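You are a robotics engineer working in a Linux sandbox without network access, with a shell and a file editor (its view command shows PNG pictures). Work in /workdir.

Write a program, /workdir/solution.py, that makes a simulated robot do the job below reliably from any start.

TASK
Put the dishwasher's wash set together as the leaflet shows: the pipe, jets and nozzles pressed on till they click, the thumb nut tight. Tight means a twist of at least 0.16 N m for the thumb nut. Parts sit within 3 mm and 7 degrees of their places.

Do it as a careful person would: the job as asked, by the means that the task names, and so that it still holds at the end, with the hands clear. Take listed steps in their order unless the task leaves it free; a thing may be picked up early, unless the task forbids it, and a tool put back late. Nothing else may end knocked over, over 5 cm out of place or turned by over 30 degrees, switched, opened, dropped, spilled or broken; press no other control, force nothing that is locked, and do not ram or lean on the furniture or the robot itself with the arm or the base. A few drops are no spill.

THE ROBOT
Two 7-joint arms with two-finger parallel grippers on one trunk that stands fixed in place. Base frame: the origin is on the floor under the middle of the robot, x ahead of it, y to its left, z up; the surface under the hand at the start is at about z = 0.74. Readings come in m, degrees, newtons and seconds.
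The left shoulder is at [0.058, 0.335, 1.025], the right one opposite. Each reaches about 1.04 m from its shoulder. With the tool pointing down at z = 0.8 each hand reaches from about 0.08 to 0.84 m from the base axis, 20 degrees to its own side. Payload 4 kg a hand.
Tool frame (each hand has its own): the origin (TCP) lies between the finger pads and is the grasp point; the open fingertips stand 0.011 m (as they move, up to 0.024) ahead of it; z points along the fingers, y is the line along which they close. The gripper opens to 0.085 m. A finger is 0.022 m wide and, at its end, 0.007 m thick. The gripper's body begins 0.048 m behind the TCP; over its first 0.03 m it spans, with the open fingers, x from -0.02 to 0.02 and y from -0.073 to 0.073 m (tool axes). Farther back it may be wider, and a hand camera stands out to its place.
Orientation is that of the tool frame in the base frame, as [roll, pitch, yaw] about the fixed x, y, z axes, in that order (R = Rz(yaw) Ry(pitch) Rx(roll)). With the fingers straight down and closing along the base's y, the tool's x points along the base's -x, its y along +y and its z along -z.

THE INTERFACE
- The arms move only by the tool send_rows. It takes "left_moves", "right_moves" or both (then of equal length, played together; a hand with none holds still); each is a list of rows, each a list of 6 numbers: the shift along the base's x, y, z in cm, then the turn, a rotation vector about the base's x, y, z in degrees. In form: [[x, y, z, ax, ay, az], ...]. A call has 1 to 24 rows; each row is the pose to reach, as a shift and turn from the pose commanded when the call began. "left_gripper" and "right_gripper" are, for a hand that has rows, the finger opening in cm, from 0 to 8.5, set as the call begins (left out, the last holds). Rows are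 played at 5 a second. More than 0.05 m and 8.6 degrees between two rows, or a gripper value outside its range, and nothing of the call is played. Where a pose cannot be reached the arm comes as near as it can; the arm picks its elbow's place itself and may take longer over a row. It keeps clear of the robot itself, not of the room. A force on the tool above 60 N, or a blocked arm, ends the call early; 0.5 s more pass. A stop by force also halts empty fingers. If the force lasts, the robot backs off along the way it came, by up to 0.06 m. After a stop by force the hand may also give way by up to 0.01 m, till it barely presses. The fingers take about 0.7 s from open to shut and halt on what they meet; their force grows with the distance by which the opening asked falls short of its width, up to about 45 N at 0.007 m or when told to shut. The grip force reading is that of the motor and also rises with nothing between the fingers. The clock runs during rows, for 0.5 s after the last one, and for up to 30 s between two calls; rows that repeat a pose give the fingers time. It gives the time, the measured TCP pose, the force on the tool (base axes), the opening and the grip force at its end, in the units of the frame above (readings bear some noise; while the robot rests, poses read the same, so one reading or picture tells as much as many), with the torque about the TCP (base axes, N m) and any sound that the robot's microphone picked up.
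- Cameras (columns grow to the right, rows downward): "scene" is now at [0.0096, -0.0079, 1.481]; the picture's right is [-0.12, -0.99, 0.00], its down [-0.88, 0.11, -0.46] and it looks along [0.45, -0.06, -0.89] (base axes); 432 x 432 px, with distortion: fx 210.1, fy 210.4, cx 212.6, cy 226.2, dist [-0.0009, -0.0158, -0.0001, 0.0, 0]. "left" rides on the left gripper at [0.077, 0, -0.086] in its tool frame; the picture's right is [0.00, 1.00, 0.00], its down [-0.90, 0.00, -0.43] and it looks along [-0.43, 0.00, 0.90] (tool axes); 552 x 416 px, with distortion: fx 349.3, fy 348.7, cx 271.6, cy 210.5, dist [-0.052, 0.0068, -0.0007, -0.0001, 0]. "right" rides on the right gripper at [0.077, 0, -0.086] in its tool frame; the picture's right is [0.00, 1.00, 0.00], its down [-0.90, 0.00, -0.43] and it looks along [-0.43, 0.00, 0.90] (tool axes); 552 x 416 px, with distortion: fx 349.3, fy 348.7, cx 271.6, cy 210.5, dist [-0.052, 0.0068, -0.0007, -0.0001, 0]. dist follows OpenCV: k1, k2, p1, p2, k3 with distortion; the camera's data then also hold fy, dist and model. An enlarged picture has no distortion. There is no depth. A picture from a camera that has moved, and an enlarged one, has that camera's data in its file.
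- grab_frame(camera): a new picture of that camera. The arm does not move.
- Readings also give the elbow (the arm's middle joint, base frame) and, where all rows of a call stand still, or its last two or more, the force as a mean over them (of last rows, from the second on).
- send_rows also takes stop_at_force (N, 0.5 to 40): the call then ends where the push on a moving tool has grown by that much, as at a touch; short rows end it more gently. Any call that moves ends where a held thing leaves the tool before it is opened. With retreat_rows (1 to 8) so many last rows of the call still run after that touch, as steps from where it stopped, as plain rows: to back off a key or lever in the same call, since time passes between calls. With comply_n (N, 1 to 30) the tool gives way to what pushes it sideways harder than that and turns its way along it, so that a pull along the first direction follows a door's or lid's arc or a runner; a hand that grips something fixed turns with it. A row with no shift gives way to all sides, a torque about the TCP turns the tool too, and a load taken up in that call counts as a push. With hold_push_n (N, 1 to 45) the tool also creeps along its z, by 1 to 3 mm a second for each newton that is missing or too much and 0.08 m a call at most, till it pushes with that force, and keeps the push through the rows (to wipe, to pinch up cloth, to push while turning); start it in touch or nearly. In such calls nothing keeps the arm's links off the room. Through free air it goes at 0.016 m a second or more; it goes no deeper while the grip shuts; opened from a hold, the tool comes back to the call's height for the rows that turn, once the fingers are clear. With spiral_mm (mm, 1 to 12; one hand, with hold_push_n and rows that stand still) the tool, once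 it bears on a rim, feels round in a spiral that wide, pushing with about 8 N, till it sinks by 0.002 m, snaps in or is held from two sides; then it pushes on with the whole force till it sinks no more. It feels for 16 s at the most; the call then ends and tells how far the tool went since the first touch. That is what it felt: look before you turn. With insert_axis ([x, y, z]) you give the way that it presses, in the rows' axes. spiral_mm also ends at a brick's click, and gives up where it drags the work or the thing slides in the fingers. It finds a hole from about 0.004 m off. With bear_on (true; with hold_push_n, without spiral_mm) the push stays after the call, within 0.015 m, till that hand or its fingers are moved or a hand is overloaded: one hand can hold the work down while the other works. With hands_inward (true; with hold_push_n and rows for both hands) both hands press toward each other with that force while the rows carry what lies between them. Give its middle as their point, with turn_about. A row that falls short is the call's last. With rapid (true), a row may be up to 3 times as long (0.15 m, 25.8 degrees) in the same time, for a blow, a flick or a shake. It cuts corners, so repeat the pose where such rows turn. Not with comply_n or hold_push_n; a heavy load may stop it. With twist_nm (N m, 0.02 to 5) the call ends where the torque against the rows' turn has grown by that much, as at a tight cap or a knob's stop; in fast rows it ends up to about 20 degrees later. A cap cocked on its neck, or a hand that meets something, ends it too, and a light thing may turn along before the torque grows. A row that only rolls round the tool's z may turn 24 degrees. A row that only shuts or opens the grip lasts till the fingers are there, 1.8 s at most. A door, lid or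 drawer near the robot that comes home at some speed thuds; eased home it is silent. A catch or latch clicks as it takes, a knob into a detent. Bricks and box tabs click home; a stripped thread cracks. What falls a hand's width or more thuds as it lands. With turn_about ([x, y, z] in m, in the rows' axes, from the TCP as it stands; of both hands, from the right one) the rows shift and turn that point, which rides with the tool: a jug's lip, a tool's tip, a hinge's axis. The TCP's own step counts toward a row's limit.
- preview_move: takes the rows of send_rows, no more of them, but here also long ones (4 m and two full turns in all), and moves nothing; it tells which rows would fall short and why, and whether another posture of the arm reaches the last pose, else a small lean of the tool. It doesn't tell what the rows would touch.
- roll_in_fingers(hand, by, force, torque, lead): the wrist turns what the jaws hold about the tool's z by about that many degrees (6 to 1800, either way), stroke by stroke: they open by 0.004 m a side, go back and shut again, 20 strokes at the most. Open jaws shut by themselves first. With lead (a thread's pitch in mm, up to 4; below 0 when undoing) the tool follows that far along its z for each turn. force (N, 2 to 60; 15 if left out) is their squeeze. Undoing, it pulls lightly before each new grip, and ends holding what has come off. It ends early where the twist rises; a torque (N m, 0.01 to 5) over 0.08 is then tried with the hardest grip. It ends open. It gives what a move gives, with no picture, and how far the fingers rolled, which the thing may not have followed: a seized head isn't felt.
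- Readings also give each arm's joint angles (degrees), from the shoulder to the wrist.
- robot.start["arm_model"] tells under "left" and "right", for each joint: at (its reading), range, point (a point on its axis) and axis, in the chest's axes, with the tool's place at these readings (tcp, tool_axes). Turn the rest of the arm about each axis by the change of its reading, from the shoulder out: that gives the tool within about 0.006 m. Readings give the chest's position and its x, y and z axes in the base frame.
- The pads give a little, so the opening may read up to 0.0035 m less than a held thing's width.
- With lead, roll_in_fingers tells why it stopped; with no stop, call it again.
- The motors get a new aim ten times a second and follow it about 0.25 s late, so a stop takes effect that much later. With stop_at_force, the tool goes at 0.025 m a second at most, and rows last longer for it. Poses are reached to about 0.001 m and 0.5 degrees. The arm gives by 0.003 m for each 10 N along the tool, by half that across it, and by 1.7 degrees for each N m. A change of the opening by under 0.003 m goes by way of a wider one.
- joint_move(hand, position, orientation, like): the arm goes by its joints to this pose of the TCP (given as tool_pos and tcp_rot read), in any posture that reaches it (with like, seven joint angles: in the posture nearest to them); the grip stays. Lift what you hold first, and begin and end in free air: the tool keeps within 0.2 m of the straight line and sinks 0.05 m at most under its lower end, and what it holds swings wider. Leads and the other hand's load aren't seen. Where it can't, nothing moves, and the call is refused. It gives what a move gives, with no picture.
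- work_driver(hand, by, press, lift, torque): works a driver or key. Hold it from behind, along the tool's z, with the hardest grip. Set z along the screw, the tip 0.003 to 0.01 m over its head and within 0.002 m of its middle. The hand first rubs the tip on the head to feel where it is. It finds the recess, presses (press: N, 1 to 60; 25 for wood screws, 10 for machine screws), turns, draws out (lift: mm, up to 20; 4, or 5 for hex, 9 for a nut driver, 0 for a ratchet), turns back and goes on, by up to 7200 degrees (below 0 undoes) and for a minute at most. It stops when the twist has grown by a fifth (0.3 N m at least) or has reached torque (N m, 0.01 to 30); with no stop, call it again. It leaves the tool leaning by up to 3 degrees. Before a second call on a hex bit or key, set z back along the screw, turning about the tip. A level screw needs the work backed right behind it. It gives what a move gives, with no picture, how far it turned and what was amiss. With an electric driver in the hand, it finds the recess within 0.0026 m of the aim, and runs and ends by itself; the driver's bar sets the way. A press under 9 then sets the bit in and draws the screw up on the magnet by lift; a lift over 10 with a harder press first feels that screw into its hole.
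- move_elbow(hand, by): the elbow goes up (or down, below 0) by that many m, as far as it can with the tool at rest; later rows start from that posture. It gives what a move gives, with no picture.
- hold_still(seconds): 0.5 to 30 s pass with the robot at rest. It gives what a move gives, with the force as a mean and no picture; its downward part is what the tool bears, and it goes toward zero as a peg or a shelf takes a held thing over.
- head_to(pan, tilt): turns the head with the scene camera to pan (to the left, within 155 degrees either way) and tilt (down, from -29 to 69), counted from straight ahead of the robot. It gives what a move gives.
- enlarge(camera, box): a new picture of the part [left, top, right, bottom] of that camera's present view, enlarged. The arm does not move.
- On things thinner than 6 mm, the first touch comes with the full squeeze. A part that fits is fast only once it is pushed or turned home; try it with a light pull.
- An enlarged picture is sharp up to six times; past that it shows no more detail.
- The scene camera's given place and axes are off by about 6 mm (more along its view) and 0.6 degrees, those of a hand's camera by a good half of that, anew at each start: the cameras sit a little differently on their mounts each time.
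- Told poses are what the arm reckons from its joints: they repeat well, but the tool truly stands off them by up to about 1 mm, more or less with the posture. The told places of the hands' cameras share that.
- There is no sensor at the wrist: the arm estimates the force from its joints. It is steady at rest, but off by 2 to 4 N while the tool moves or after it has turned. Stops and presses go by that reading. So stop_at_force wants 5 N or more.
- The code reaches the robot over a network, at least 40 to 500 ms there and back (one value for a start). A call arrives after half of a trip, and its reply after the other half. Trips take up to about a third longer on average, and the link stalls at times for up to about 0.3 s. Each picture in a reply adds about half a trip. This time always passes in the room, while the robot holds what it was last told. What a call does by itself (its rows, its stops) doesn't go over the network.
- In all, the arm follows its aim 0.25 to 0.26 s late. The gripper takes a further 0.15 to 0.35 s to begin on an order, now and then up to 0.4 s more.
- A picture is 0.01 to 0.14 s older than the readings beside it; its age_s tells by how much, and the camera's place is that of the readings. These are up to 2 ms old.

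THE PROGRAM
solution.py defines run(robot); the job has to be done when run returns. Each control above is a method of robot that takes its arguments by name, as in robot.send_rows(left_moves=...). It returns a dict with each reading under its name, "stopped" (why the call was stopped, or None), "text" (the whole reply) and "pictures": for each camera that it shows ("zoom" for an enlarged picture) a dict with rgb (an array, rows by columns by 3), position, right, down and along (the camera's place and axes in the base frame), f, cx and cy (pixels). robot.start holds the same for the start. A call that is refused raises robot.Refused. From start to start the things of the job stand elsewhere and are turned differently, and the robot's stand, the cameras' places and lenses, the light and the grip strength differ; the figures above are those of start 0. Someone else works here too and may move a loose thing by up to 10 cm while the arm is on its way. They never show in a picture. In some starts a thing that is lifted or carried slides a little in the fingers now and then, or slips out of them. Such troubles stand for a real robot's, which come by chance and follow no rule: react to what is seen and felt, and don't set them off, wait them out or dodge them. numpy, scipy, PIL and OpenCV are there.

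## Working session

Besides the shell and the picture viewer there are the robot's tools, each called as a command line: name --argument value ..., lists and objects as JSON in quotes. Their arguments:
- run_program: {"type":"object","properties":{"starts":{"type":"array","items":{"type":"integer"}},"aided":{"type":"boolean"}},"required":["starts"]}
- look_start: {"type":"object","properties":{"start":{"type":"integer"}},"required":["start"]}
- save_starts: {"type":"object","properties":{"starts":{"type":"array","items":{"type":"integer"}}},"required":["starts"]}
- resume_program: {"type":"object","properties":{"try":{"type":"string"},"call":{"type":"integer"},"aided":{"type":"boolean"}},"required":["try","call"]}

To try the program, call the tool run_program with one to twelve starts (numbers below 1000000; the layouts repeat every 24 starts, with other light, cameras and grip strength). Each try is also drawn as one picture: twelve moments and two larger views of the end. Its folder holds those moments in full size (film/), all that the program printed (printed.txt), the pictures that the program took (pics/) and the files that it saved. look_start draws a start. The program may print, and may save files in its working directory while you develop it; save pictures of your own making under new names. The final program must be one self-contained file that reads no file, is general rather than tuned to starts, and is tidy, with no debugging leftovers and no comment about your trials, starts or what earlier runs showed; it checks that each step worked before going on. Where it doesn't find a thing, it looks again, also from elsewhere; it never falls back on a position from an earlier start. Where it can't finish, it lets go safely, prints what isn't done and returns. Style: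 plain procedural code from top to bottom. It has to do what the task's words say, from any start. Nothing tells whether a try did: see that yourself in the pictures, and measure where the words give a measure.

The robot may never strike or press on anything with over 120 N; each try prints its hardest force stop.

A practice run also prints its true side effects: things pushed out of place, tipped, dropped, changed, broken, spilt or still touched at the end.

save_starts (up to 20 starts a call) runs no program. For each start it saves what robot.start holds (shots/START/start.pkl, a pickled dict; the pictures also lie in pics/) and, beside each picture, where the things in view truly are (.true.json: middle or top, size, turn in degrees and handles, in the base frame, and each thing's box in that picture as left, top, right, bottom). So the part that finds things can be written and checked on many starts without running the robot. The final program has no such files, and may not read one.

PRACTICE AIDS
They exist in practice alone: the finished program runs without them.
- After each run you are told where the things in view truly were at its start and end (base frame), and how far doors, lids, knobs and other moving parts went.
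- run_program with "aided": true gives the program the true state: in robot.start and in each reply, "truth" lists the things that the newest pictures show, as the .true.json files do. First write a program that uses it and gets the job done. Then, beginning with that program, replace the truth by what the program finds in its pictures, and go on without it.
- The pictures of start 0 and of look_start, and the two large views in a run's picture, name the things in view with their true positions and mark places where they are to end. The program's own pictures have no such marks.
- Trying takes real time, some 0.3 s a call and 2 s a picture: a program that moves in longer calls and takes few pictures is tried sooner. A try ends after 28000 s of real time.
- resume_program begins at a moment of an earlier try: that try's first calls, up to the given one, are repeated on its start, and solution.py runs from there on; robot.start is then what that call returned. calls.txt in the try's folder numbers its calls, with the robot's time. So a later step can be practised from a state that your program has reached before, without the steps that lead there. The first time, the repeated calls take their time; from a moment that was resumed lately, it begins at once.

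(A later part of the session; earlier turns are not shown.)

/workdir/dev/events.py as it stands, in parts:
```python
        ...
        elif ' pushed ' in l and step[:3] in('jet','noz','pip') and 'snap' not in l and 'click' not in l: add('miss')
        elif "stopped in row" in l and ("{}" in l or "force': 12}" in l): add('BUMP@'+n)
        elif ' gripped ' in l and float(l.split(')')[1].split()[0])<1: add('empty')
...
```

```bash
cd /workdir && for r in runs/049_start12[0-46-9] runs/049_start13*; do echo $r; sed -n '/===== tighten/,$p' $r/log.txt | grep "twist_nm" | sed 's/stopped in row/ST/; s/(right hand).*//; s/(left hand).*//; s/{.*}//' | cut -c1-140; done
```

```text
runs/049_start120
275 536    >   [517.5 -111.3 969.4 y-25 t0] F (1 3.2 0.6) T (0 0.26 0.14) gap 26.8
281 552    >   [517.2 -110.8 969.5 y-25 t0] F (0.7 -1.2 1.6) T (0.27 0.3 -0.1) gap 26.8
287 566    >   [517.0 -110.9 968.8 y-25 t-0] F (1.1 1.6 1.8) T (0.33 0.32 -0.17) gap 26.8
293 584    >   [517.4 -111.1 968.3 y-25 t0] F (-2 -0.2 3.9) T (0.22 -0.36 0.13) gap 26.8
299 600    >   [517.7 -111.4 967.0 y-25 t-0] F (2.2 -0.4 0.1) T (0.24 0.28 0.16) gap 26.8
305 614    >   [517.4 -111.3 966.5 y-25 t-0] F (0.2 0.1 -0.2) T (0.26 0 -0.05) gap 26.8
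311 629    >   [517.6 -111.4 965.3 y-25 t0] F (-0.8 0.6 -1.2) T (0.24 -0.27 -0.07) gap 26.8
317 644    >   [517.8 -111.3 965.2 y-25 t-0] F (2 1 4) T (0.39 0.06 0.01) gap 26.8
323 659    >   [517.4 -111.1 965.0 y-25 t0] F (-0.5 -0.3 2.9) T (0.29 -0.11 0.12) gap 26.8
329 674    >   [518.0 -111.3 963.5 y-25 t0] F (1.2 0.6 -0.2) T (0.51 -0.13 -0.21) gap 26.8
335 688    >   [517.4 -111.4 963.3 y-25 t0] F (-1.5 0.8 0.8) T (0.11 -0.09 -0.02) gap 26.8
341 703    >   [517.0 -110.9 962.9 y-24 t0] F (0.4 -1.7 3.5) T (0.38 0.03 0.27) gap 26.8
347 713    >   [517.2 -110.8 963.3 y149 t0] F (2.3 0.9 1.6) T (0.22 0.06 0.02) gap 27.2 ST 3 
348 714    >   [517.2 -110.7 963.3 y149 t0] F (-1.1 0.3 1.1) T (-0.02 -0.16 -0.05) gap 27.2 ST 3 
349 715    >   [517.1 -110.7 963.3 y149 t-0] F (0.3 0.3 -0.5) T (-0.04 0.08 -0.01) gap 27.2 ST 3 
355 721    >   [517.1 -110.6 963.8 y151 t-0] F (2.9 3.9 -1.1) T (-0.37 0.28 0.09) gap 26.8 ST 3 
356 722    >   [517.0 -110.5 963.8 y150 t-0] F (-0.3 0.7 1.2) T (-0.06 -0.06 -0.08) gap 26.8 ST 3 
357 723    >   [516.9 -110.5 963.7 y150 t-0] F (0.5 1.3 0.2) T (-0.18 0.18 0.08) gap 26.8 ST 3 
runs/049_start121
264 600    >   [458.2 442.8 970.8 y-65 t-0] F (-0.4 2 0.6) T (-0.06 0.03 -0.14) gap 28.8
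270 618    >   [458.0 442.8 969.7 y-65 t-0] F (-4.7 0.4 2.6) T (-0.03 -0.42 -0.1) gap 28.8
276 635    >   [458.2 442.7 969.5 y-65 t-0] F (-0.5 4.9 0.3) T (-0.58 0.02 -0.18) gap 28.8
282 652    >   [458.5 442.1 968.1 y-65 t0] F (-0.3 0.2 -0.2) T (-0.23 0.02 -0.16) gap 28.8
288 669    >   [458.2 442.8 968.0 y-65 t0] F (-1.5 0.7 1.1) T (-0.03 0.17 -0.1) gap 28.8
294 687    >   [458.2 442.4 967.0 y-65 t-0] F (0.3 1.1 4.9) T (-0.31 0.24 -0.13) gap 28.8
300 704    >   [458.2 442.6 966.5 y-65 t0] F (0.7 -1.5 -3.3) T (0.14 0.16 -0.21) gap 28.8
306 720    >   [458.1 442.2 966.6 y-65 t-0] F (2.2 0.8 -0.7) T (-0.09 0.47 0.04) gap 28.8
312 738    >   [458.2 442.7 964.9 y-65 t0] F (2.3 2.1 -0.9) T (-0.35 0.34 0.06) gap 28.8
318 755    >   [458.4 442.4 964.8 y-65 t0] F (1.7 1.9 2.2) T (-0.46 0.34 -0.11) gap 28.8
324 772    >   [458.6 442.1 964.0 y-65 t0] F (-0.5 1.9 0.6) T (-0.41 0.1 -0.07) gap 28.8
330 790    >   [458.5 442.1 963.7 y-65 t0] F (0.6 -3.3 4.3) T (0.34 0.35 -0.04) gap 26.6
336 803    >   [458.5 442.8 963.8 y99 t0] F (-0.2 1.5 1.3) T (0.03 0.01 -0.28) gap 26.6 ST 3 
337 804    >   [458.4 442.9 963.8 y98 t0] F (1.4 2.2 -1.5) T (-0.19 0.27 -0.09) gap 26.6 ST 3 
338 806    >   [458.4 442.9 963.8 y98 t0] F (1.9 -0.4 -0.8) T (0.11 0.16 0.09) gap 26.6 ST 3 
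344 815    >   [458.5 442.4 963.8 y99 t0] F (2.1 1.2 0.4) T (-0.15 0.3 -0.18) gap 26.6 ST 3 
345 816    >   [458.5 442.5 963.8 y98 t0] F (-1.6 -1.1 -1.6) T (0.24 -0.26 -0.05) gap 26.6 ST 3 
346 818    >   [458.5 442.5 963.8 y98 t0] F (-0.5 0.1 -0.4) T (0.11 -0.08 0.05) gap 27.4 ST 3 
runs/049_start122
270 542    >   [480.6 -2.3 971.2 y-12 t0] F (5 -1.3 2.2) T (-0.32 0.32 -0.43) gap 28.7
276 559    >   [480.4 -2.4 970.9 y-12 t0] F (3.8 2.2 2.8) T (-0.46 0.66 -0.14) gap 28.7
282 575    >   [480.3 -2.3 969.7 y-12 t0] F (5.2 2 -1.9) T (-0.82 1 -0.18) gap 28.7
288 590    >   [480.2 -2.6 968.9 y-12 t0] F (5.5 1.3 0.1) T (-0.58 0.37 -0.23) gap 28.7
294 606    >   [480.4 -2.4 968.8 y-12 t0] F (3.3 3 -0.4) T (-0.6 0.78 -0.19) gap 28.7
300 622    >   [480.5 -2.3 967.9 y-12 t0] F (0.3 0.1 -0.2) T (-0.6 0.12 -0.04) gap 28.7
306 637    >   [479.9 -2.4 967.7 y-12 t-0] F (4.3 2.8 3.6) T (-0.79 0.65 -0.46) gap 28.7
312 653    >   [480.5 -2.5 966.2 y-12 t0] F (1.7 1.1 2.5) T (-0.41 -0.02 -0.39) gap 28.7
318 669    >   [479.0 -2.2 965.5 y-12 t0] F (1.8 3.1 -2.4) T (-0.53 0.46 -0.26) gap 26.7
324 684    >   [481.2 -2.8 965.5 y-12 t0] F (5.8 6.5 0.6) T (-1.24 0.44 -0.42) gap 26.7
330 700    >   [481.1 -2.8 964.5 y-12 t0] F (4.9 2.7 -0.1) T (-0.56 0.2 -0.34) gap 26.7
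336 715    >   [480.6 -2.6 964.2 y-12 t0] F (3.8 4 -0.2) T (-0.95 0.37 -0.14) gap 26.7
342 726    >   [479.8 -2.4 964.5 y165 t-0] F (-0.1 0.5 0.2) T (0.07 -0.1 -0.25) gap 26.7 ST 2 
343 728    >   [479.8 -2.4 964.5 y163 t-0] F (0 -0.4 0.1) T (-0.17 -0.14 -0.05) gap 26.7 ST 3 
344 729    >   [479.8 -2.4 964.5 y163 t-0] F (-0.2 0.9 0.3) T (-0.01 0.09 -0.08) gap 26.7 ST 3 
350 736    >   [478.9 -1.7 964.5 y149 t-0] F (0.5 0.8 -0.8) T (-0.2 0.2 0.03) gap 27.1 ST 5 
351 737    >   [478.8 -1.7 964.5 y149 t0] F (-0.2 0.6 0) T (-0.14 -0.16 0.02) gap 27.1 ST 3 
352 738    >   [478.7 -1.6 964.5 y149 t0] F (-1 -0.5 -0.2) T (0.36 -0.14 0.08) gap 27.1 ST 3 
runs/049_start123
260 517    >   [714.4 38.2 973.8 y-63 t36] F (-0.1 0 2.1) T (-0.27 0.02 -0.36) gap 26.9
266 528    >   [714.7 38.1 974.7 y-63 t36] F (-0.6 -0.7 3.3) T (0.23 -0.23 -0.09) gap 26.9
272 538    >   [714.4 38.4 973.8 y-63 t36] F (1 -2.2 0.2) T (-0.15 0.07 -0.15) gap 26.9
278 548    >   [714.6 38.4 974.4 y-63 t36] F (0.8 0.6 4.5) T (0.12 -0.05 -0.01) gap 26.9
284 559    >   [714.4 38.2 974.0 y-63 t36] F (1.3 -0.2 0.2) T (-0.26 -0.06 -0.21) gap 26.9
290 569    >   [714.6 38.3 972.7 y-63 t36] F (0 0.9 1.1) T (0.17 -0.02 -0.14) gap 26.9
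296 580    >   [714.5 38.1 972.0 y-63 t36] F (1.4 -2 0.4) T (0.08 -0.1 -0.07) gap 26.9
302 590    >   [714.4 38.5 971.7 y-63 t36] F (0.2 -1.4 2.3) T (0.07 -0.13 -0.12) gap 26.9
308 601    >   [712.5 36.6 972.3 y-44 t36] F (-2 -1.2 2.3) T (0.37 -0.11 0.43) gap 26.9 ST 10 
309 603    >   [713.6 37.2 972.2 y-52 t36] F (1.2 -0.9 -0.8) T (-0.2 -0.07 0.01) gap 26.9
310 604    >   [714.6 38.0 972.4 y-63 t36] F (1 -1.4 0.9) T (0.28 -0.02 -0.07) gap 26.9
316 614    >   [714.7 38.0 971.9 y-63 t36] F (-2.4 -1.9 2.3) T (0.52 -0.42 0.18) gap 26.9
322 624    >   [714.7 38.0 971.2 y-63 t36] F (1.4 -1.5 2.3) T (0.09 -0.29 -0.36) gap 26.9
328 635    >   [714.7 37.9 970.4 y-63 t36] F (1.1 -1.2 1.5) T (0.17 -0.04 -0.03) gap 26.9
334 645    >   [714.5 38.1 970.9 y-63 t36] F (-0.3 1.2 1) T (-0.23 -0.13 0.07) gap 26.9
340 656    >   [714.7 37.8 970.0 y-63 t36] F (0.2 0.1 1.7) T (0.17 0.02 -0.1) gap 26.9
346 666    >   [714.7 38.2 969.3 y-63 t36] F (-1.1 -1.6 0) T (0.43 -0.32 0.11) gap 26.9
352 676    >   [714.5 38.1 969.3 y-63 t36] F (-0.5 2.4 2.3) T (-0.12 -0.22 0.03) gap 26.9
358 686    >   [714.6 38.2 969.2 y-63 t36] F (1.6 0 1.2) T (0.09 0.06 -0.24) gap 26.9
364 696    >   [714.9 37.7 969.4 y-63 t36] F (3 -1.2 1.1) T (-0.06 -0.23 0.05) gap 26.9
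370 706    >   [714.7 37.9 968.3 y-63 t36] F (-0.7 1 0.9) T (-0.32 -0.24 0) gap 26.9
376 717    >   [714.4 38.3 968.3 y-63 t36] F (2.4 -0.5 2.6) T (0.11 0.05 -0.23) gap 26.9
382 728    >   [714.6 37.8 968.1 y-63 t36] F (1.2 -1.4 2.3) T (0.06 0.02 -0.1) gap 26.9
388 738    >   [714.5 38.1 967.3 y-63 t36] F (1.3 0.1 1.4) T (0.08 -0.06 -0.32) gap 26.9
394 748    >   [714.5 38.2 967.3 y-63 t36] F (0.5 0 2.1) T (0.15 -0.16 0.03) gap 26.9
400 758    >   [714.5 38.3 967.2 y-62 t36] F (1.2 -0.9 3.2) T (0.12 0.19 0.21) gap 27.2
406 767    >   [712.2 29.3 967.3 y25 t36] F (2.8 -1.5 -1) T (0.12 -0.09 0.27) gap 27.5 ST 2 
407 770    >   [712.4 30.0 967.4 y17 t37] F (3.6 -0.6 0) T (0.12 -0.08 0.34) gap 28.6
413 778    >   [714.1 39.0 966.9 y-62 t36] F (-0.3 3.5 0.7) T (-0.46 -0.06 0.36) gap 27.2
419 791    >   [714.4 38.4 966.7 y-62 t36] F (-0.8 -0.5 1.1) T (0.11 -0.29 0.27) gap 26.9 ST 12 
420 792    >   [714.5 38.5 966.7 y-62 t36] F (0.5 -0.1 1.4) T (0.02 0.14 -0.03) gap 27.2 ST 3 
421 793    >   [714.5 38.4 966.7 y-62 t36] F (0 0.8 -0.9) T (-0.29 0.02 0.03) gap 27.2 ST 3 
runs/049_start124
276 537    >   [440.0 -54.0 969.8 y-10 t0] F (-2.3 0.1 3.6) T (-0.12 -0.37 -0.55) gap 26.9
282 552    >   [440.7 -54.1 969.6 y-10 t0] F (-2.9 -0.6 3.8) T (0.41 -0.12 -0.36) gap 26.9
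288 567    >   [440.9 -54.0 969.0 y-10 t0] F (-2.4 1.3 3.9) T (-0.07 -0.28 -0.51) gap 26.9
294 581    >   [440.5 -53.9 968.6 y-10 t0] F (-5.6 0.2 2.9) T (0.14 -0.7 -0.53) gap 26.9
300 596    >   [440.8 -53.9 967.9 y-10 t0] F (-3.3 -0.6 3.2) T (-0.04 -0.35 -0.57) gap 26.9
306 610    >   [440.8 -54.1 968.0 y-10 t0] F (-1.8 0.1 5.4) T (0.26 0.07 -0.2) gap 26.9
312 625    >   [440.8 -54.1 967.3 y-10 t0] F (-2.9 -0.4 3.6) T (0.13 -0.26 -0.33) gap 26.9
318 639    >   [440.5 -53.9 966.0 y-10 t0] F (-3.4 -0.8 2.9) T (0.22 -0.35 -0.5) gap 26.9
324 654    >   [441.0 -54.1 965.2 y-10 t0] F (-1.2 -0.4 2) T (0.07 0.01 -0.25) gap 26.9
330 669    >   [440.6 -54.1 965.5 y-10 t0] F (-5.5 1.1 2.4) T (-0.09 -0.61 -0.43) gap 26.9
336 684    >   [441.1 -54.0 964.7 y-10 t0] F (-4.6 -1.7 5.1) T (0.25 -0.36 -0.24) gap 26.9
342 698    >   [440.0 -53.9 964.2 y-9 t0] F (-5.4 -1.2 6) T (0.57 -0.71 -0.22) gap 26.9
348 709    >   [440.6 -54.0 964.0 y165 t0] F (-0.8 -1.6 -0.2) T (0.17 -0.1 0.04) gap 26.9 ST 3 
349 712    >   [440.5 -54.0 964.0 y160 t0] F (0.7 1.2 -1.4) T (0 0.16 -0.02) gap 26.9 ST 7 
350 713    >   [440.5 -53.9 964.0 y160 t0] F (0.3 -0.2 -0.4) T (-0.14 0.11 0.04) gap 26.9 ST 3 
356 718    >   [440.1 -53.9 963.3 y161 t0] F (0.7 -0.8 0.5) T (-0.23 0.01 0.14) gap 26.9 ST 3 
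357 720    >   [440.1 -53.8 963.3 y160 t0] F (-0.4 0.6 0.8) T (0.19 0.2 -0.04) gap 26.9 ST 3 
358 720    >   [440.0 -53.8 963.3 y160 t0] F (-0.4 0.5 0.2) T (0.08 -0.3 -0.11) gap 26.9 ST 3 
runs/049_start126
284 539    >   [608.6 -106.4 971.0 y67 t0] F (-2.2 1 0.1) T (-0.07 -0.16 0.27) gap 28.8 ST 12 
285 541    >   [608.7 -106.4 971.0 y59 t0] F (0.6 0.2 -0.1) T (0.1 0.14 0.14) gap 28.8
286 544    >   [609.0 -107.1 970.6 y-30 t0] F (0.7 2.9 0.3) T (-0.18 0.18 0.01) gap 28.8
292 559    >   [608.5 -106.9 969.8 y28 t0] F (0.6 -0.4 1.5) T (0.49 0.28 0.23) gap 28.4 ST 17 
293 561    >   [608.5 -106.9 969.8 y20 t0] F (0.5 0.4 0.5) T (-0.13 0.14 -0.02) gap 28.4
294 563    >   [608.4 -106.9 969.6 y-30 t0] F (0.1 2.2 0) T (-0.05 -0.27 0.08) gap 28.4
300 579    >   [608.3 -107.2 969.4 y-12 t0] F (-0.8 -1.4 2.3) T (0.29 -0.04 0.27) gap 28.4 ST 23 
301 581    >   [608.2 -107.2 969.4 y-20 t0] F (0.2 0.2 0.8) T (-0.12 0.16 -0.08) gap 28.4
302 582    >   [608.2 -107.2 969.4 y-30 t0] F (-0.3 0 -0.3) T (-0.09 0.02 0.06) gap 28.4
308 595    >   [608.5 -107.2 969.9 y87 t0] F (0.9 -1.1 0.6) T (0.27 0.24 0.21) gap 28.4 ST 10 
309 597    >   [608.5 -107.2 969.9 y79 t0] F (0.3 -0.1 1.3) T (-0.01 -0.1 0.12) gap 28.4
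310 601    >   [608.2 -107.0 969.6 y-30 t0] F (2.3 2.5 -1) T (0.03 0.16 0.07) gap 28.4
316 614    >   [608.5 -107.0 968.7 y89 t0] F (1.1 1.8 1.5) T (-0.14 0.27 0.2) gap 28.4 ST 9 
317 616    >   [608.5 -107.0 968.6 y81 t0] F (0 -0.2 -0.3) T (-0.01 -0.01 0.13) gap 28.4
318 620    >   [608.1 -106.8 968.0 y-30 t0] F (2.7 0.6 1.6) T (0.39 -0.07 0.08) gap 28.4
324 637    >   [608.1 -106.8 968.1 y-9 t0] F (1 1.2 1.2) T (0.17 0.41 0.3) gap 28 ST 22 
325 639    >   [608.0 -106.8 968.0 y-17 t-0] F (0.6 -0.6 0.8) T (-0.09 0.11 -0.11) gap 26.7
326 640    >   [608.1 -106.8 968.0 y-30 t-0] F (-3.6 -0.3 -0.3) T (0.06 -0.11 0.21) gap 26.7
332 652    >   [608.7 -106.6 966.9 y89 t0] F (2.6 3 -0.4) T (-0.25 0.46 0.3) gap 26.7 ST 9 
333 654    >   [608.8 -106.6 966.8 y81 t0] F (-0.4 -0.6 -0.7) T (0.15 -0.01 0.01) gap 26.7
334 658    >   [608.5 -107.2 966.4 y-30 t0] F (2.8 2.8 1) T (0.05 0.24 0.06) gap 26.7
340 673    >   [608.4 -107.0 967.3 y49 t0] F (-0.5 -0.8 2.3) T (0.45 0.12 0.32) gap 26.7 ST 15 
341 675    >   [608.4 -107.0 967.3 y41 t0] F (0.7 2.3 -1.4) T (-0.36 0.16 -0.1) gap 26.7
342 677    >   [608.5 -107.3 967.0 y-30 t0] F (-0.8 -0.7 0.9) T (0.14 -0.24 0.11) gap 26.7
348 690    >   [608.4 -106.2 966.5 y90 t0] F (0.2 1.8 0.3) T (-0.15 0.04 0.27) gap 26.7 ST 9 
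349 692    >   [608.5 -106.2 966.4 y82 t-0] F (0.6 -0.7 -0.5) T (0.08 0.1 0.09) gap 26.7
350 696    >   [609.0 -107.4 966.2 y-30 t-0] F (-0.4 2.8 -0.3) T (0.06 -0.04 0.09) gap 26.7
356 708    >   [608.0 -106.4 965.6 y118 t0] F (1.5 1.9 1.7) T (-0.12 0.31 0.35) gap 26.7 ST 6 
357 710    >   [608.1 -106.3 965.6 y110 t0] F (-0.5 -0.1 0.4) T (0.12 -0.08 -0.05) gap 26.7
358 717    >   [608.7 -107.2 965.0 y-30 t0] F (2.2 2.3 2) T (-0.07 0.22 0.13) gap 26.7
364 731    >   [608.5 -106.8 965.2 y69 t0] F (-0.4 -0.3 1.5) T (0.19 0.12 0.35) gap 26.7 ST 12 
365 733    >   [608.5 -106.8 965.2 y61 t0] F (-0.8 0.7 0.1) T (-0.04 -0.14 -0.03) gap 26.7
366 736    >   [608.6 -107.2 965.0 y-30 t0] F (4.1 2 0.5) T (-0.04 0.22 -0.13) gap 26.7
372 750    >   [608.7 -106.7 964.5 y59 t0] F (-0.4 1 2.4) T (-0.13 0.23 0.32) gap 26.7 ST 13 
373 752    >   [608.8 -106.7 964.5 y51 t0] F (0.3 -0.8 -0.8) T (0.14 -0.13 -0.02) gap 26.7
374 755    >   [608.6 -107.1 964.2 y-16 t0] F (0.3 2.5 1.2) T (-0.08 0.19 -0.05) gap 26.7 ST 10 
375 756    >   [608.7 -107.1 964.2 y-17 t0] F (-0.2 0.4 0) T (-0.05 0.04 -0.02) gap 26.7 ST 3 
376 757    >   [608.7 -107.1 964.2 y-17 t0] F (0.3 0 -0.2) T (0.04 0 0.02) gap 26.7 ST 3 
382 767    >   [608.6 -107.2 964.3 y149 t0] F (0.9 -1.1 0.8) T (0.37 -0.08 -0.22) gap 28.8 ST 2 
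383 768    >   [608.5 -107.1 964.3 y148 t0] F (-0.1 -0.1 -0.6) T (-0.03 -0.03 -0.12) gap 28.8 ST 3 
384 769    >   [608.5 -107.1 964.3 y148 t0] F (-0.2 -0.4 0.5) T (0.12 -0.04 -0.13) gap 28.8 ST 3 
runs/049_start127
257 466    >   [462.8 -20.0 971.1 y-11 t0] F (5 2.4 0) T (-0.05 0.31 -0.15) gap 26.8
263 481    >   [462.5 -20.3 970.8 y-11 t0] F (5.6 3.4 -0.4) T (-0.19 0.52 -0.06) gap 26.8
269 495    >   [462.2 -19.9 970.5 y-11 t0] F (3.7 2.5 3.4) T (-0.06 0.27 -0.05) gap 26.8
275 509    >   [462.1 -19.9 969.7 y-11 t0] F (4.2 0.6 3.7) T (0.19 0.31 -0.02) gap 26.8
281 524    >   [462.2 -20.1 968.9 y-11 t0] F (4.2 0.6 1.9) T (0.1 0.12 -0.17) gap 26.8
287 538    >   [461.8 -19.9 967.8 y-11 t0] F (3.3 1.4 -0.8) T (0.06 0.06 -0.11) gap 26.8
293 553    >   [461.9 -20.1 968.0 y-11 t0] F (3.6 2.8 0) T (-0.22 0.14 -0.07) gap 26.8
299 567    >   [462.3 -19.9 966.6 y-11 t0] F (3.9 1.2 -0.5) T (0.17 0.13 -0.13) gap 26.8
305 582    >   [462.0 -20.1 966.2 y-11 t0] F (3.5 3.5 -1.7) T (-0.17 0.12 -0.11) gap 26.8
311 596    >   [461.8 -20.0 965.9 y-10 t0] F (5.2 1.2 1.1) T (-0.37 0.33 -0.36) gap 26.8
317 611    >   [461.5 -20.0 964.8 y-11 t-0] F (2.5 2.9 -0.3) T (-0.26 0.39 -0.03) gap 26.8
323 627    >   [462.1 -20.1 963.9 y-10 t0] F (5.1 1.9 -0.7) T (0.04 0.57 0.25) gap 26.8
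329 637    >   [460.8 -19.6 964.8 y166 t-0] F (0.4 -1.8 -0.3) T (0.46 -0.08 0.19) gap 27.2 ST 2 
330 638    >   [460.8 -19.6 964.8 y166 t-0] F (-0.1 -1 0.3) T (0.03 0.04 0.01) gap 27.2 ST 2 
331 639    >   [460.7 -19.6 964.8 y166 t-0] F (-0.5 -0.1 -0.1) T (0.02 -0.13 0.14) gap 27.2 ST 3 
337 644    >   [461.2 -19.8 965.0 y167 t-0] F (-0.8 -0.4 -0.9) T (0.31 -0.08 -0.01) gap 26.8 ST 2 
338 646    >   [461.1 -19.8 965.0 y167 t-0] F (-0.8 -0.6 -0.3) T (0.02 -0.1 -0.03) gap 26.8 ST 3 
339 646    >   [461.1 -19.8 965.0 y166 t-0] F (0.1 0.2 0.6) T (-0.07 0.08 0.06) gap 26.8 ST 3 
runs/049_start128
320 636    >   [559.8 159.8 971.7 y-95 t0] F (0.2 0.4 3.7) T (0.07 0.05 -0.07) gap 26.7
326 651    >   [559.9 159.4 971.2 y-95 t-0] F (1.8 0.4 1.3) T (0.02 0.27 0.11) gap 26.7
332 666    >   [559.8 159.3 969.6 y-95 t0] F (0.6 -0.4 0.2) T (-0.06 -0.02 0.07) gap 26.7
338 682    >   [559.9 159.6 969.7 y-95 t0] F (0.6 -3 1.6) T (0.17 -0.02 0.18) gap 26.7
344 697    >   [560.0 159.7 968.8 y-95 t0] F (0.1 0.3 2.1) T (-0.03 0.15 0.07) gap 26.7
350 712    >   [559.8 159.5 968.2 y-95 t0] F (1.8 -2.7 1.4) T (-0.12 0.23 0.05) gap 26.7
356 727    >   [559.9 159.5 967.4 y-95 t0] F (0 -2.9 4.6) T (0.12 0.03 0.07) gap 26.7
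362 742    >   [559.6 159.5 967.9 y-95 t0] F (-0.9 -3.7 2.4) T (0.25 -0.38 0.19) gap 26.7
368 757    >   [559.7 159.2 966.1 y-95 t0] F (1 -3.4 0.3) T (0.13 -0.14 0.04) gap 26.7
374 772    >   [560.0 159.8 966.1 y-95 t-0] F (-0.6 0.3 1.7) T (-0.16 -0.14 0.04) gap 26.7
380 788    >   [559.8 159.5 964.9 y-95 t0] F (0.9 -3.1 2.1) T (0.03 0.12 0.11) gap 26.7
386 803    >   [559.8 159.8 965.2 y-93 t0] F (0.9 -0.9 0.6) T (-0.03 -0.02 -0.2) gap 26.7 ST 24 
387 805    >   [559.7 159.9 965.2 y-96 t0] F (0.3 0 -0.1) T (0.1 -0.02 -0.11) gap 26.7 ST 4 
388 807    >   [559.8 160.0 965.2 y-98 t0] F (0.1 0.4 1.1) T (-0.09 0.02 0.06) gap 26.7 ST 4 
394 818    >   [560.0 160.3 964.9 y81 t-0] F (0.2 -0.5 -0.8) T (-0.11 -0.14 0.06) gap 26.7 ST 2 
395 819    >   [560.0 160.4 964.9 y81 t-0] F (0.3 -0.1 0.1) T (-0.02 0.1 -0.04) gap 26.7 ST 3 
396 820    >   [560.0 160.4 964.9 y81 t-0] F (0.2 -0.2 0.5) T (0.04 0.08 -0.01) gap 26.7 ST 3 
runs/049_start129
276 558    >   [588.2 28.9 971.2 y6 t0] F (1 3.4 0.2) T (0.3 -0.29 -0.21) gap 26.8
282 574    >   [587.6 28.9 970.6 y6 t0] F (3.1 0.1 0.2) T (0.53 -0.17 -0.16) gap 26.8
288 590    >   [588.2 29.1 971.0 y6 t0] F (0.8 3.6 1.7) T (0.14 -0.27 -0.09) gap 26.8
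294 605    >   [588.4 28.9 969.1 y6 t0] F (1.3 -0.1 0.9) T (0.41 -0.41 -0.09) gap 26.8
300 620    >   [587.8 29.0 969.4 y6 t0] F (1.9 1.2 -1.1) T (0.39 -0.23 -0.06) gap 26.8
306 636    >   [588.1 28.8 969.0 y6 t0] F (-0.6 2.1 2.1) T (0.52 -0.38 -0.2) gap 26.8
312 651    >   [587.7 29.1 968.3 y6 t0] F (0.5 0.6 3.2) T (0.54 -0.46 0) gap 26.8
318 668    >   [587.5 29.0 967.7 y6 t0] F (-0.8 -2.4 2.9) T (0.77 -0.57 -0.27) gap 26.8
324 683    >   [587.9 28.9 966.8 y6 t0] F (1.9 1.5 2.7) T (0.39 -0.21 -0.21) gap 26.8
330 698    >   [587.8 29.0 965.4 y5 t0] F (-0.5 -0.8 0) T (0.45 -0.53 0.17) gap 26.8
336 714    >   [587.9 29.0 965.8 y6 t0] F (0.5 1.8 -2.3) T (0.11 -0.31 -0.02) gap 26.8
342 730    >   [587.7 29.1 965.4 y6 t0] F (-0.9 -0.3 2.2) T (0.35 -0.16 0.08) gap 26.8
348 741    >   [587.6 28.9 965.1 y180 t0] F (-0.8 -1.1 -0.5) T (0.3 -0.09 0.11) gap 27.3 ST 3 
349 742    >   [587.4 28.9 965.1 y179 t0] F (1 2.3 0.4) T (-0.36 0.14 0.21) gap 27.3 ST 3 
350 743    >   [587.4 28.9 965.1 y179 t0] F (1.2 -0.7 -0.6) T (0.15 0.26 0.08) gap 27.3 ST 3 
356 750    >   [587.1 28.8 965.1 y-180 t0] F (-4.4 -1.9 0.9) T (0.05 -0.35 0.3) gap 26.8 ST 3 
357 753    >   [587.5 28.9 965.0 y173 t0] F (0.7 1 -2) T (-0.14 0.14 0.33) gap 28.1
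runs/049_start130
439 1022    >   [462.2 -432.5 971.0 y-62 t-0] F (-0.4 1.4 1.4) T (0.02 0.26 -0.03) gap 26.9
445 1036    >   [462.1 -432.7 970.2 y-62 t-0] F (-1.5 -0.7 3.6) T (0.13 -0.13 0.19) gap 26.9
451 1051    >   [462.3 -432.7 970.1 y-62 t0] F (-2.2 0.7 2.6) T (0.09 -0.25 -0.13) gap 26.9
457 1066    >   [462.4 -433.0 969.6 y-62 t0] F (-0.9 1.6 4.3) T (0.01 -0.01 -0.22) gap 26.9
463 1081    >   [462.4 -432.7 968.4 y-61 t-0] F (-0.6 -0.9 2.2) T (0.13 -0.06 -0.15) gap 26.9
469 1096    >   [462.2 -432.5 967.8 y-62 t-0] F (-1.3 1.6 -1.1) T (0.18 -0.07 -0.08) gap 26.9
475 1112    >   [462.3 -432.5 966.8 y-62 t-0] F (-2.3 -1 -0.3) T (0.52 0.02 -0.08) gap 26.9
481 1126    >   [462.3 -432.4 966.7 y-62 t-0] F (-0.9 -1.7 3) T (0.39 -0.12 -0.03) gap 26.9
487 1141    >   [462.2 -432.5 966.3 y-62 t-0] F (-0.6 0.8 3.3) T (0.23 -0.1 0.02) gap 26.9
493 1156    >   [462.6 -433.6 965.2 y-62 t0] F (2.5 -2.9 -3.2) T (0.13 0.13 0.02) gap 26.9
499 1171    >   [462.4 -433.0 964.7 y-62 t0] F (-0.1 -1.1 -2.1) T (0.36 0.1 0.03) gap 26.9
505 1186    >   [462.5 -432.9 964.7 y-57 t-0] F (-2.2 -0.5 -0.2) T (0.38 -0.51 0.07) gap 26.9 ST 24 
506 1187    >   [462.6 -432.9 964.7 y-58 t-0] F (0.2 0 0.6) T (0.07 -0.05 0) gap 26.9 ST 3 
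507 1188    >   [462.5 -432.8 964.7 y-58 t-0] F (0.2 1 -0.1) T (-0.12 0.11 -0.01) gap 26.9 ST 3 
513 1205    >   [462.6 -433.1 963.6 y-60 t0] F (0.8 -2.5 0.6) T (0.23 0.26 0.2) gap 27.2 ST 24 
514 1208    >   [462.7 -433.4 963.5 y-68 t0] F (-0.1 -0.2 0.1) T (0.02 -0.1 0.26) gap 28.3
runs/049_start131
267 528    >   [583.4 379.0 972.8 y40 t0] F (0.7 -0.4 2) T (0 -0.05 0.26) gap 28.7 ST 10 
268 531    >   [583.3 379.1 972.8 y32 t-0] F (0.8 -1.3 -0.5) T (0.43 0.3 -0.05) gap 28.7
269 534    >   [583.5 380.0 972.5 y-71 t-0] F (0.6 3.5 -0.2) T (-0.5 -0.45 -0.25) gap 28.7
275 550    >   [583.5 379.2 971.6 y-71 t-0] F (4.6 -0.1 -0.6) T (0.3 0.33 -0.03) gap 28.7
281 565    >   [583.6 379.8 971.0 y-72 t0] F (2.3 0.7 -0.2) T (0.07 0.06 0.04) gap 28.7
287 581    >   [583.6 379.5 970.7 y-71 t0] F (2.5 1.8 -0.7) T (0.01 -0.04 0) gap 28.7
293 597    >   [583.5 379.7 969.4 y-40 t0] F (0.4 1.3 1.6) T (-0.07 -0.07 0) gap 28.7 ST 21 
294 600    >   [583.5 379.8 969.4 y-48 t0] F (-0.1 1.3 -0.2) T (-0.21 0.18 -0.08) gap 28.7
295 602    >   [583.6 379.8 969.3 y-71 t0] F (0.9 -2.1 0.9) T (0.05 -0.03 0.19) gap 28.7
301 617    >   [583.5 379.5 969.5 y-71 t0] F (4.3 4.6 -0.3) T (-0.48 0.26 -0.04) gap 28.7
307 633    >   [583.8 380.1 968.0 y-71 t0] F (2.8 -0.3 -0.4) T (0.37 -0.04 -0.15) gap 28.7
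313 651    >   [583.2 379.7 968.3 y-59 t0] F (-0.6 2.6 -0.1) T (-0.23 -0.29 0.09) gap 28.7 ST 24 
314 653    >   [583.3 379.7 968.2 y-67 t0] F (1.1 -0.7 0.3) T (-0.01 0.06 0.18) gap 28.7
315 654    >   [583.3 379.7 968.2 y-71 t0] F (0.4 -0.1 -1.6) T (0.11 -0.02 -0.23) gap 28.7
321 670    >   [583.3 379.4 967.7 y11 t-0] F (2 2 1.6) T (0.04 0.38 0.22) gap 28.7 ST 15 
322 672    >   [583.3 379.5 967.7 y3 t-0] F (-0.8 -0.1 -0.1) T (-0.1 -0.1 -0.01) gap 28.7
323 675    >   [583.6 379.9 967.4 y-71 t-0] F (-0.8 -0.4 -1.2) T (-0.02 0.05 0.11) gap 28.7
329 695    >   [583.8 379.7 966.5 y-71 t0] F (2 4.3 -1.3) T (-0.21 0.29 0.08) gap 28.7
335 710    >   [583.6 379.6 965.9 y-71 t0] F (0.1 -0.6 4.1) T (0.2 0.22 -0.11) gap 28.7
341 727    >   [583.7 379.7 965.6 y-19 t0] F (1.5 -2.1 -3.2) T (0.38 0.27 0.05) gap 28.7 ST 18 
342 729    >   [583.6 379.7 965.5 y-26 t0] F (2 3.7 0.6) T (-0.44 0.25 0.26) gap 28.7 ST 7 
343 732    >   [583.6 379.7 965.5 y-34 t0] F (-2.7 -2.2 -0.2) T (0.27 -0.42 -0.25) gap 28.7
344 733    >   [583.6 379.7 965.5 y-50 t0] F (1.1 -0.3 2) T (-0.03 0.2 -0.02) gap 28.7 ST 4 
345 736    >   [583.7 379.7 965.4 y-58 t0] F (0.2 0.6 -0.2) T (0.05 -0.07 0.23) gap 28.7
346 737    >   [583.7 379.7 965.4 y-71 t0] F (-0.7 -1 -2.7) T (-0.1 0.17 0.15) gap 28.7
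352 750    >   [583.6 379.0 966.1 y83 t-0] F (-0.1 -1.4 1.3) T (0.22 -0.08 0.08) gap 26.9 ST 5 
353 751    >   [583.6 379.0 966.1 y82 t-0] F (0.7 2 0.9) T (-0.2 -0.14 -0.03) gap 26.9 ST 3 
354 752    >   [583.6 379.1 966.1 y82 t-0] F (2.5 -1.8 -0.2) T (0.25 0.38 0.1) gap 26.9 ST 3 
360 760    >   [583.5 379.1 966.1 y83 t0] F (1.3 -0.2 0) T (0.26 0.11 0.02) gap 26.9 ST 5 
361 762    >   [583.5 379.2 966.1 y82 t0] F (1.4 1.9 1.2) T (-0.57 0.07 0.13) gap 26.9 ST 3 
362 763    >   [583.5 379.3 966.1 y82 t0] F (-1.1 -2.1 0.2) T (0.6 -0.24 -0.06) gap 26.9 ST 3 
```

```bash
cd /workdir && cat dev/x_res.py; ls runs/049_start125/*.pkl | tail -4; grep -n "=====" runs/049_start130/log.txt | cut -c1-60 | tr '\n' ';'; echo; awk '/===== \(.nozzle., 3\)|===== \(nozzle 3\)|===== nozzle 3/{f=1} f' runs/049_start130/log.txt | awk '/===== tighten/{exit} {print}' | grep -v "route" | cut -c1-190 | head -70
```

```text
def run(robot):
    resume(robot)
    world["aim"] = {hand: tool_now(hand) for hand in SIDE}
    world["parked"].clear()
    for kind, index in [s for s in STEPS if s not in world["done"]][:1]:
        shut = [h for h in SIDE if reading(h, "finger_gap") < 0.003]
        dbg_state((kind, index))
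        if shut:
            world["things"] = [t for t in world["things"] if t["seated"] or t["kind"] != kind]
            world["parked"].add(other_hand(shut[0]))
            search(kind, index, tool_now(shut[0])[:3, 3])
        ok = mount(kind, index); print(kind, index, ok)
    dbg_state("end")
runs/049_start125/state233.pkl
runs/049_start125/state247.pkl
runs/049_start125/state260.pkl
runs/049_start125/state534.pkl
38:27 60 ===== ('basket', 0);129:103 291 ===== ('basket', 1);287:234 627 ===== ('pipe', 0);300:247 654 ===== ('ring', 0);313:260 681 ===== ('wash arm', 0);326:273 710 ===== ('jet', 0);339:287 737 ===== ('jet', 1);352:301 760 ===== ('jet', 2);365:315 788 ===== ('jet', 3);378:329 813 ===== ('spacer', 0);391:342 836 ===== ('rinse arm', 0);404:355 861 ===== ('nozzle', 0);417:370 890 ===== ('nozzle', 1);430:384 919 ===== ('nozzle', 2);443:398 942 ===== ('nozzle', 3);466:422 987 ===== ('nut', 0);479:435 1009 ===== tighten;538:518 1211 ===== straighten;552:529 1231 ===== end;
398 942 ===== ('nozzle', 3)
398 942 plan right seat 0.783 0.014 [191.8 -600.5 769.3 y75 t10] [376.5 -363.8 959.3 y126 t10] 0 
400 947 seen right nozzle 0.97 (193 -599); nut 0.88 (312 -604)
401 947 measured nozzle <192.7 -599.0 740.7 y0.0 t0.0> 1
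402 951    >  {'stop_at_force': 12} [191.9 -600.5 768.6 y75 t10] F (-0.4 -1 3.1) T (0.05 -0.08 -0.06) gap 26
403 952 gripped (-0.37 0.0661 -0.579) 14 (-0.5 -1 2.8)
406 960 held nozzle (-0.0095 -0.163 -0.154) -0.405 0.943
407 960 stud 96 <0.1 -1.8 0.0 y-0.0 t0.0> 0.906
408 966    >  {'stop_at_force': 13} [377.4 -361.3 940.5 y126 t9] F (2.5 -0.4 2.9) T (0.43 0.56 -0.15) gap 14 stopped in row 4 (right hand): the force on the tool changed by as much as was as
408 966 pushed (0.827 0.435 -18.4) drop 0 None
411 969 held nozzle (-1.82 -0.103 -3.76) -0.472 0.958
412 969 stud 96 <2.4 -14.5 0.0 y0.0 t0.0> 0.406
414 974 swing rinse arm 234 <-0.8 -0.0 -0.2 y-12.0 t0.0> 0.829
416 977 held nozzle (-0.582 -0.0295 -0.633) -0.303 0.945
417 977 stud 96 <-0.0 -0.4 0.0 y-0.0 t0.0> 0.865
418 983    >  {'stop_at_force': 15} [393.1 -344.2 947.4 y126 t9] F (-1.6 2.3 3.3) T (-0.32 -0.19 -0.16) gap 13.7 heard: snap stopped in row 4 (right hand): the force on the tool changed by a
418 983 pushed (0.342 -0.563 -15.8) drop 0 snap
422 987 seated nozzle <-0.1 0.3 -2.0 y0.0 t0.0> 0.594
422 987 ===== ('nut', 0)
422 987 plan right seat 1.05 0.029 [312.4 -604.1 769.5 y90 t0] [462.4 -433.2 971.5 y123 t0] 0 
424 992 seen right nut 0.92 (314 -606)
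425 992 measured nut <313.5 -604.4 740.7 y0.0 t0.0> 0.939
426 996    >  {'stop_at_force': 12} [312.9 -604.6 768.9 y90 t-0] F (0.7 1.4 2) T (-0.18 0.1 0.14) gap 41.2
427 998 gripped (-0.464 -0.3 -0.268) 26.9 (1 0.7 1.9)
430 1004 held nut (-0.839 -0.25 -2.82) -0.312 1
431 1004 plate 95 <0.8 -0.1 0.0 y0.0 t0.0> 1
432 1006    >  {'stop_at_force': 9} [462.3 -432.4 974.0 y123 t-1] F (0 1.9 3.4) T (-0.47 0.24 0.18) gap 26.9
432 1006 pushed (-0.132 -0.201 -0.0316) drop 0 None
435 1009 seated nut <0.4 0.1 0.2 y0.0 t0.0> 0.894
```

```bash
cd /workdir && sed -n 1,286p runs/049_start130/log.txt | grep -v " route \| > " | cut -c1-210 | awk 'NR<=45 || /plan|=====|PUSH|push|measured|plate/' | head -100
```

```text
1 0 table <601.5 -599.3 740.0 y-45.1 t0.0> 0.324
5 12 table <599.4 -599.3 740.0 y-45.0 t0.0> 0.478
8 12 plate score 0.915
8 12 leaflet score 0.923
8 12 view left 0.742 [391.0 -246.6 1015.1 y167 t-10]
11 25 view left 0.968 [435.3 -364.7 975.9 y-85 t42]
13 30 view left 0.958 [448.0 -353.5 1001.1 y-38 t30]
15 33 view left 0.537 [359.2 -231.2 1069.2 y70 t-10]
17 37 calibrated left 4 q 0.986 <484.5 -451.3 789.7 y49.1 t0.0> (2.77 -2.28 9.35) (0.321 0.073 -0.0323 0.0748 0.0861 -0.12) [np.float64(0.58), np.float64(0.94), np.float64(1.0), np.float64(0.52)]
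19 45 view right 0.973 [526.0 -414.4 1023.1 y-125 t5]
21 49 view right 0.98 [436.2 -406.7 1001.1 y-84 t30]
23 52 view right 0.996 [500.0 -445.7 1019.5 y50 t15]
25 57 view right 0.938 [447.3 -505.0 1023.1 y71 t5]
27 60 calibrated right 4 q 0.987 <484.6 -451.3 788.7 y49.2 t0.0> (-3.11 -2.13 9.69) (-0.391 0.0534 -0.119 0.0086 -0.0146 0.178) [np.float64(1.0), np.float64(0.55), np.float64(0.58), np.float64(0.79)]
27 60 head 0.986 (-2.09 -5.39 2.24) (-0.0601 -0.188 -0.111)
27 60 leaflet score 0.925
27 60 seen scene wash arm 0.99 (664 -314); rinse arm 0.68 (447 -696); ring 0.92 (848 -278); jet 0.91 (655 -123); nozzle 0.90 (320 -433); jet 0.89 (686 -195); nut 0.88 (314 -604); jet 0.88 (749 -307); jet 0.87 (
27 60 seen left wash arm 0.98 (667 -316); rinse arm 0.35 (837 -277); nozzle 0.92 (320 -433); ring 0.90 (850 -279); jet 0.87 (687 -195); jet 0.84 (750 -308); jet 0.72 (655 -124); spacer 0.67 (946 -266)
27 60 seen left wash arm 0.41 (257 -421); rinse arm 0.61 (452 -696); nozzle 0.88 (368 -653); nozzle 0.88 (319 -433); nut 0.87 (313 -605); basket 0.78 (643 -538); pipe 0.78 (239 -648); nozzle 0.76 (193 -599); ri
27 60 seen left wash arm 0.90 (662 -311); rinse arm 0.55 (450 -698); jet 0.88 (751 -307); nozzle 0.81 (473 -737); nozzle 0.65 (368 -652); ring 0.62 (449 -712); nozzle 0.52 (319 -606); jet 0.50 (685 -195); nut 0
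27 60 seen left wash arm 0.44 (-17 -701); rinse arm 0.47 (-40 -718); nozzle 0.84 (320 -434); pipe 0.79 (240 -649); ring 0.74 (216 -730); nut 0.70 (313 -608); spacer 0.67 (243 -649); nozzle 0.67 (368 -655); nozz
27 60 seen right wash arm 0.84 (667 -316); rinse arm 0.40 (398 -297); jet 0.88 (750 -308); basket 0.88 (641 -538); jet 0.86 (684 -195); jet 0.86 (655 -124)
27 60 seen right wash arm 0.46 (266 -418); rinse arm 0.43 (254 -435); nut 0.90 (314 -605); nozzle 0.86 (368 -652); nozzle 0.85 (319 -434); basket 0.85 (642 -538); pipe 0.76 (243 -646); nozzle 0.74 (194 -598); s
27 60 seen right wash arm 0.45 (387 -297); rinse arm 0.55 (450 -698); basket 0.87 (641 -538); nozzle 0.83 (473 -738); nozzle 0.83 (368 -653); nut 0.80 (316 -603); ring 0.65 (445 -709); nozzle 0.48 (320 -607)
27 60 seen right wash arm 0.52 (169 -515); rinse arm 1.00 (450 -698); nozzle 0.86 (474 -738); nut 0.86 (315 -605); nozzle 0.84 (320 -434); nozzle 0.84 (368 -652); basket 0.81 (643 -537); nozzle 0.49 (306 -603)
27 60 ===== ('basket', 0)
27 60 SEARCH basket (0.585 -0.451 0.789)
29 72 seen right wash arm 0.98 (664 -314); rinse arm 0.35 (396 -300); jet 0.91 (750 -308); basket 0.63 (641 -539)
29 72 stray right 0 None
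31 79 seen right wash arm 0.50 (447 -690); rinse arm 0.99 (452 -696); basket 0.84 (641 -541); nozzle 0.75 (473 -739); spacer 0.73 (243 -648); pipe 0.66 (238 -647); pipe 0.49 (637 -532)
31 79 stray right 0 None
33 85 seen right wash arm 0.86 (667 -316); rinse arm 0.28 (509 -192); basket 0.64 (639 -536)
33 85 stray right 0 None
35 91 table <607.0 -596.7 740.0 y-45.1 t0.0> 0.46
38 91 seen scene wash arm 0.99 (664 -314); rinse arm 0.82 (448 -698); ring 0.92 (848 -279); jet 0.90 (656 -123); nozzle 0.88 (320 -433); nut 0.88 (314 -605); jet 0.88 (749 -307); jet 0.88 (686 -195); jet 0.88 (
38 91 stray scene 0 None
40 101 seen right wash arm 0.92 (667 -317); rinse arm 0.38 (427 -268); jet 0.91 (750 -308); nut 0.75 (314 -605); nozzle 0.68 (320 -433); basket 0.56 (641 -539); nozzle 0.51 (369 -652)
40 101 stray right 0 None
42 106 seen right wash arm 0.95 (670 -314); rinse arm 0.66 (451 -695); basket 0.94 (642 -538); jet 0.90 (751 -308)
42 106 stray right 0 None
44 113 seen right wash arm 0.96 (673 -317); rinse arm 0.75 (451 -695); jet 0.93 (749 -308); nozzle 0.70 (473 -738); basket 0.66 (642 -539); nozzle 0.49 (320 -433)
44 113 stray right 0 None
47 123 seen right wash arm 0.62 (670 -314); rinse arm 0.50 (566 -124); ring 0.86 (850 -277); basket 0.83 (642 -539); jet 0.80 (685 -194); jet 0.77 (655 -122); jet 0.76 (752 -306); jet 0.75 (824 -97); nozzle 0.7
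47 123 stray right 0 None
51 136 seen left wash arm 0.15 (330 -358); rinse arm 0.31 (328 -356); nozzle 0.87 (320 -433)
90 268 plan right seat 1.02 0.009 [641.6 -538.6 806.3 y39 t0] [443.0 -560.6 820.3 y49 t0] 0 
93 273 measured basket <641.2 -538.6 739.7 y38.7 t0.0> 0.915
99 284 plate 62 <-0.1 0.6 -0.2 y0.1 t0.0> 1
100 288 pushed (-0.127 -0.32 0.63) drop 0 None
103 291 ===== ('basket', 1)
152 437 PUSH 90 0.08 right [565.0 -520.7 783.2 y-41 t-20]
165 463 plate score 0.953
184 508 plan right seat 1.04 0.009 [125.7 -859.3 807.7 y-75 t0] [528.7 -344.6 821.7 y49 t0] 0 
188 521 measured basket <126.1 -861.0 741.1 y106.2 t0.0> 0.914
194 534 plate 84 <0.0 0.4 -0.4 y0.0 t0.0> 1
195 539 pushed (-0.192 0.265 0.289) drop 0 None
198 542 PUSH -90 0.077 left [346.2 -331.3 784.6 y-41 t20]
214 578 plate score 0.946
```

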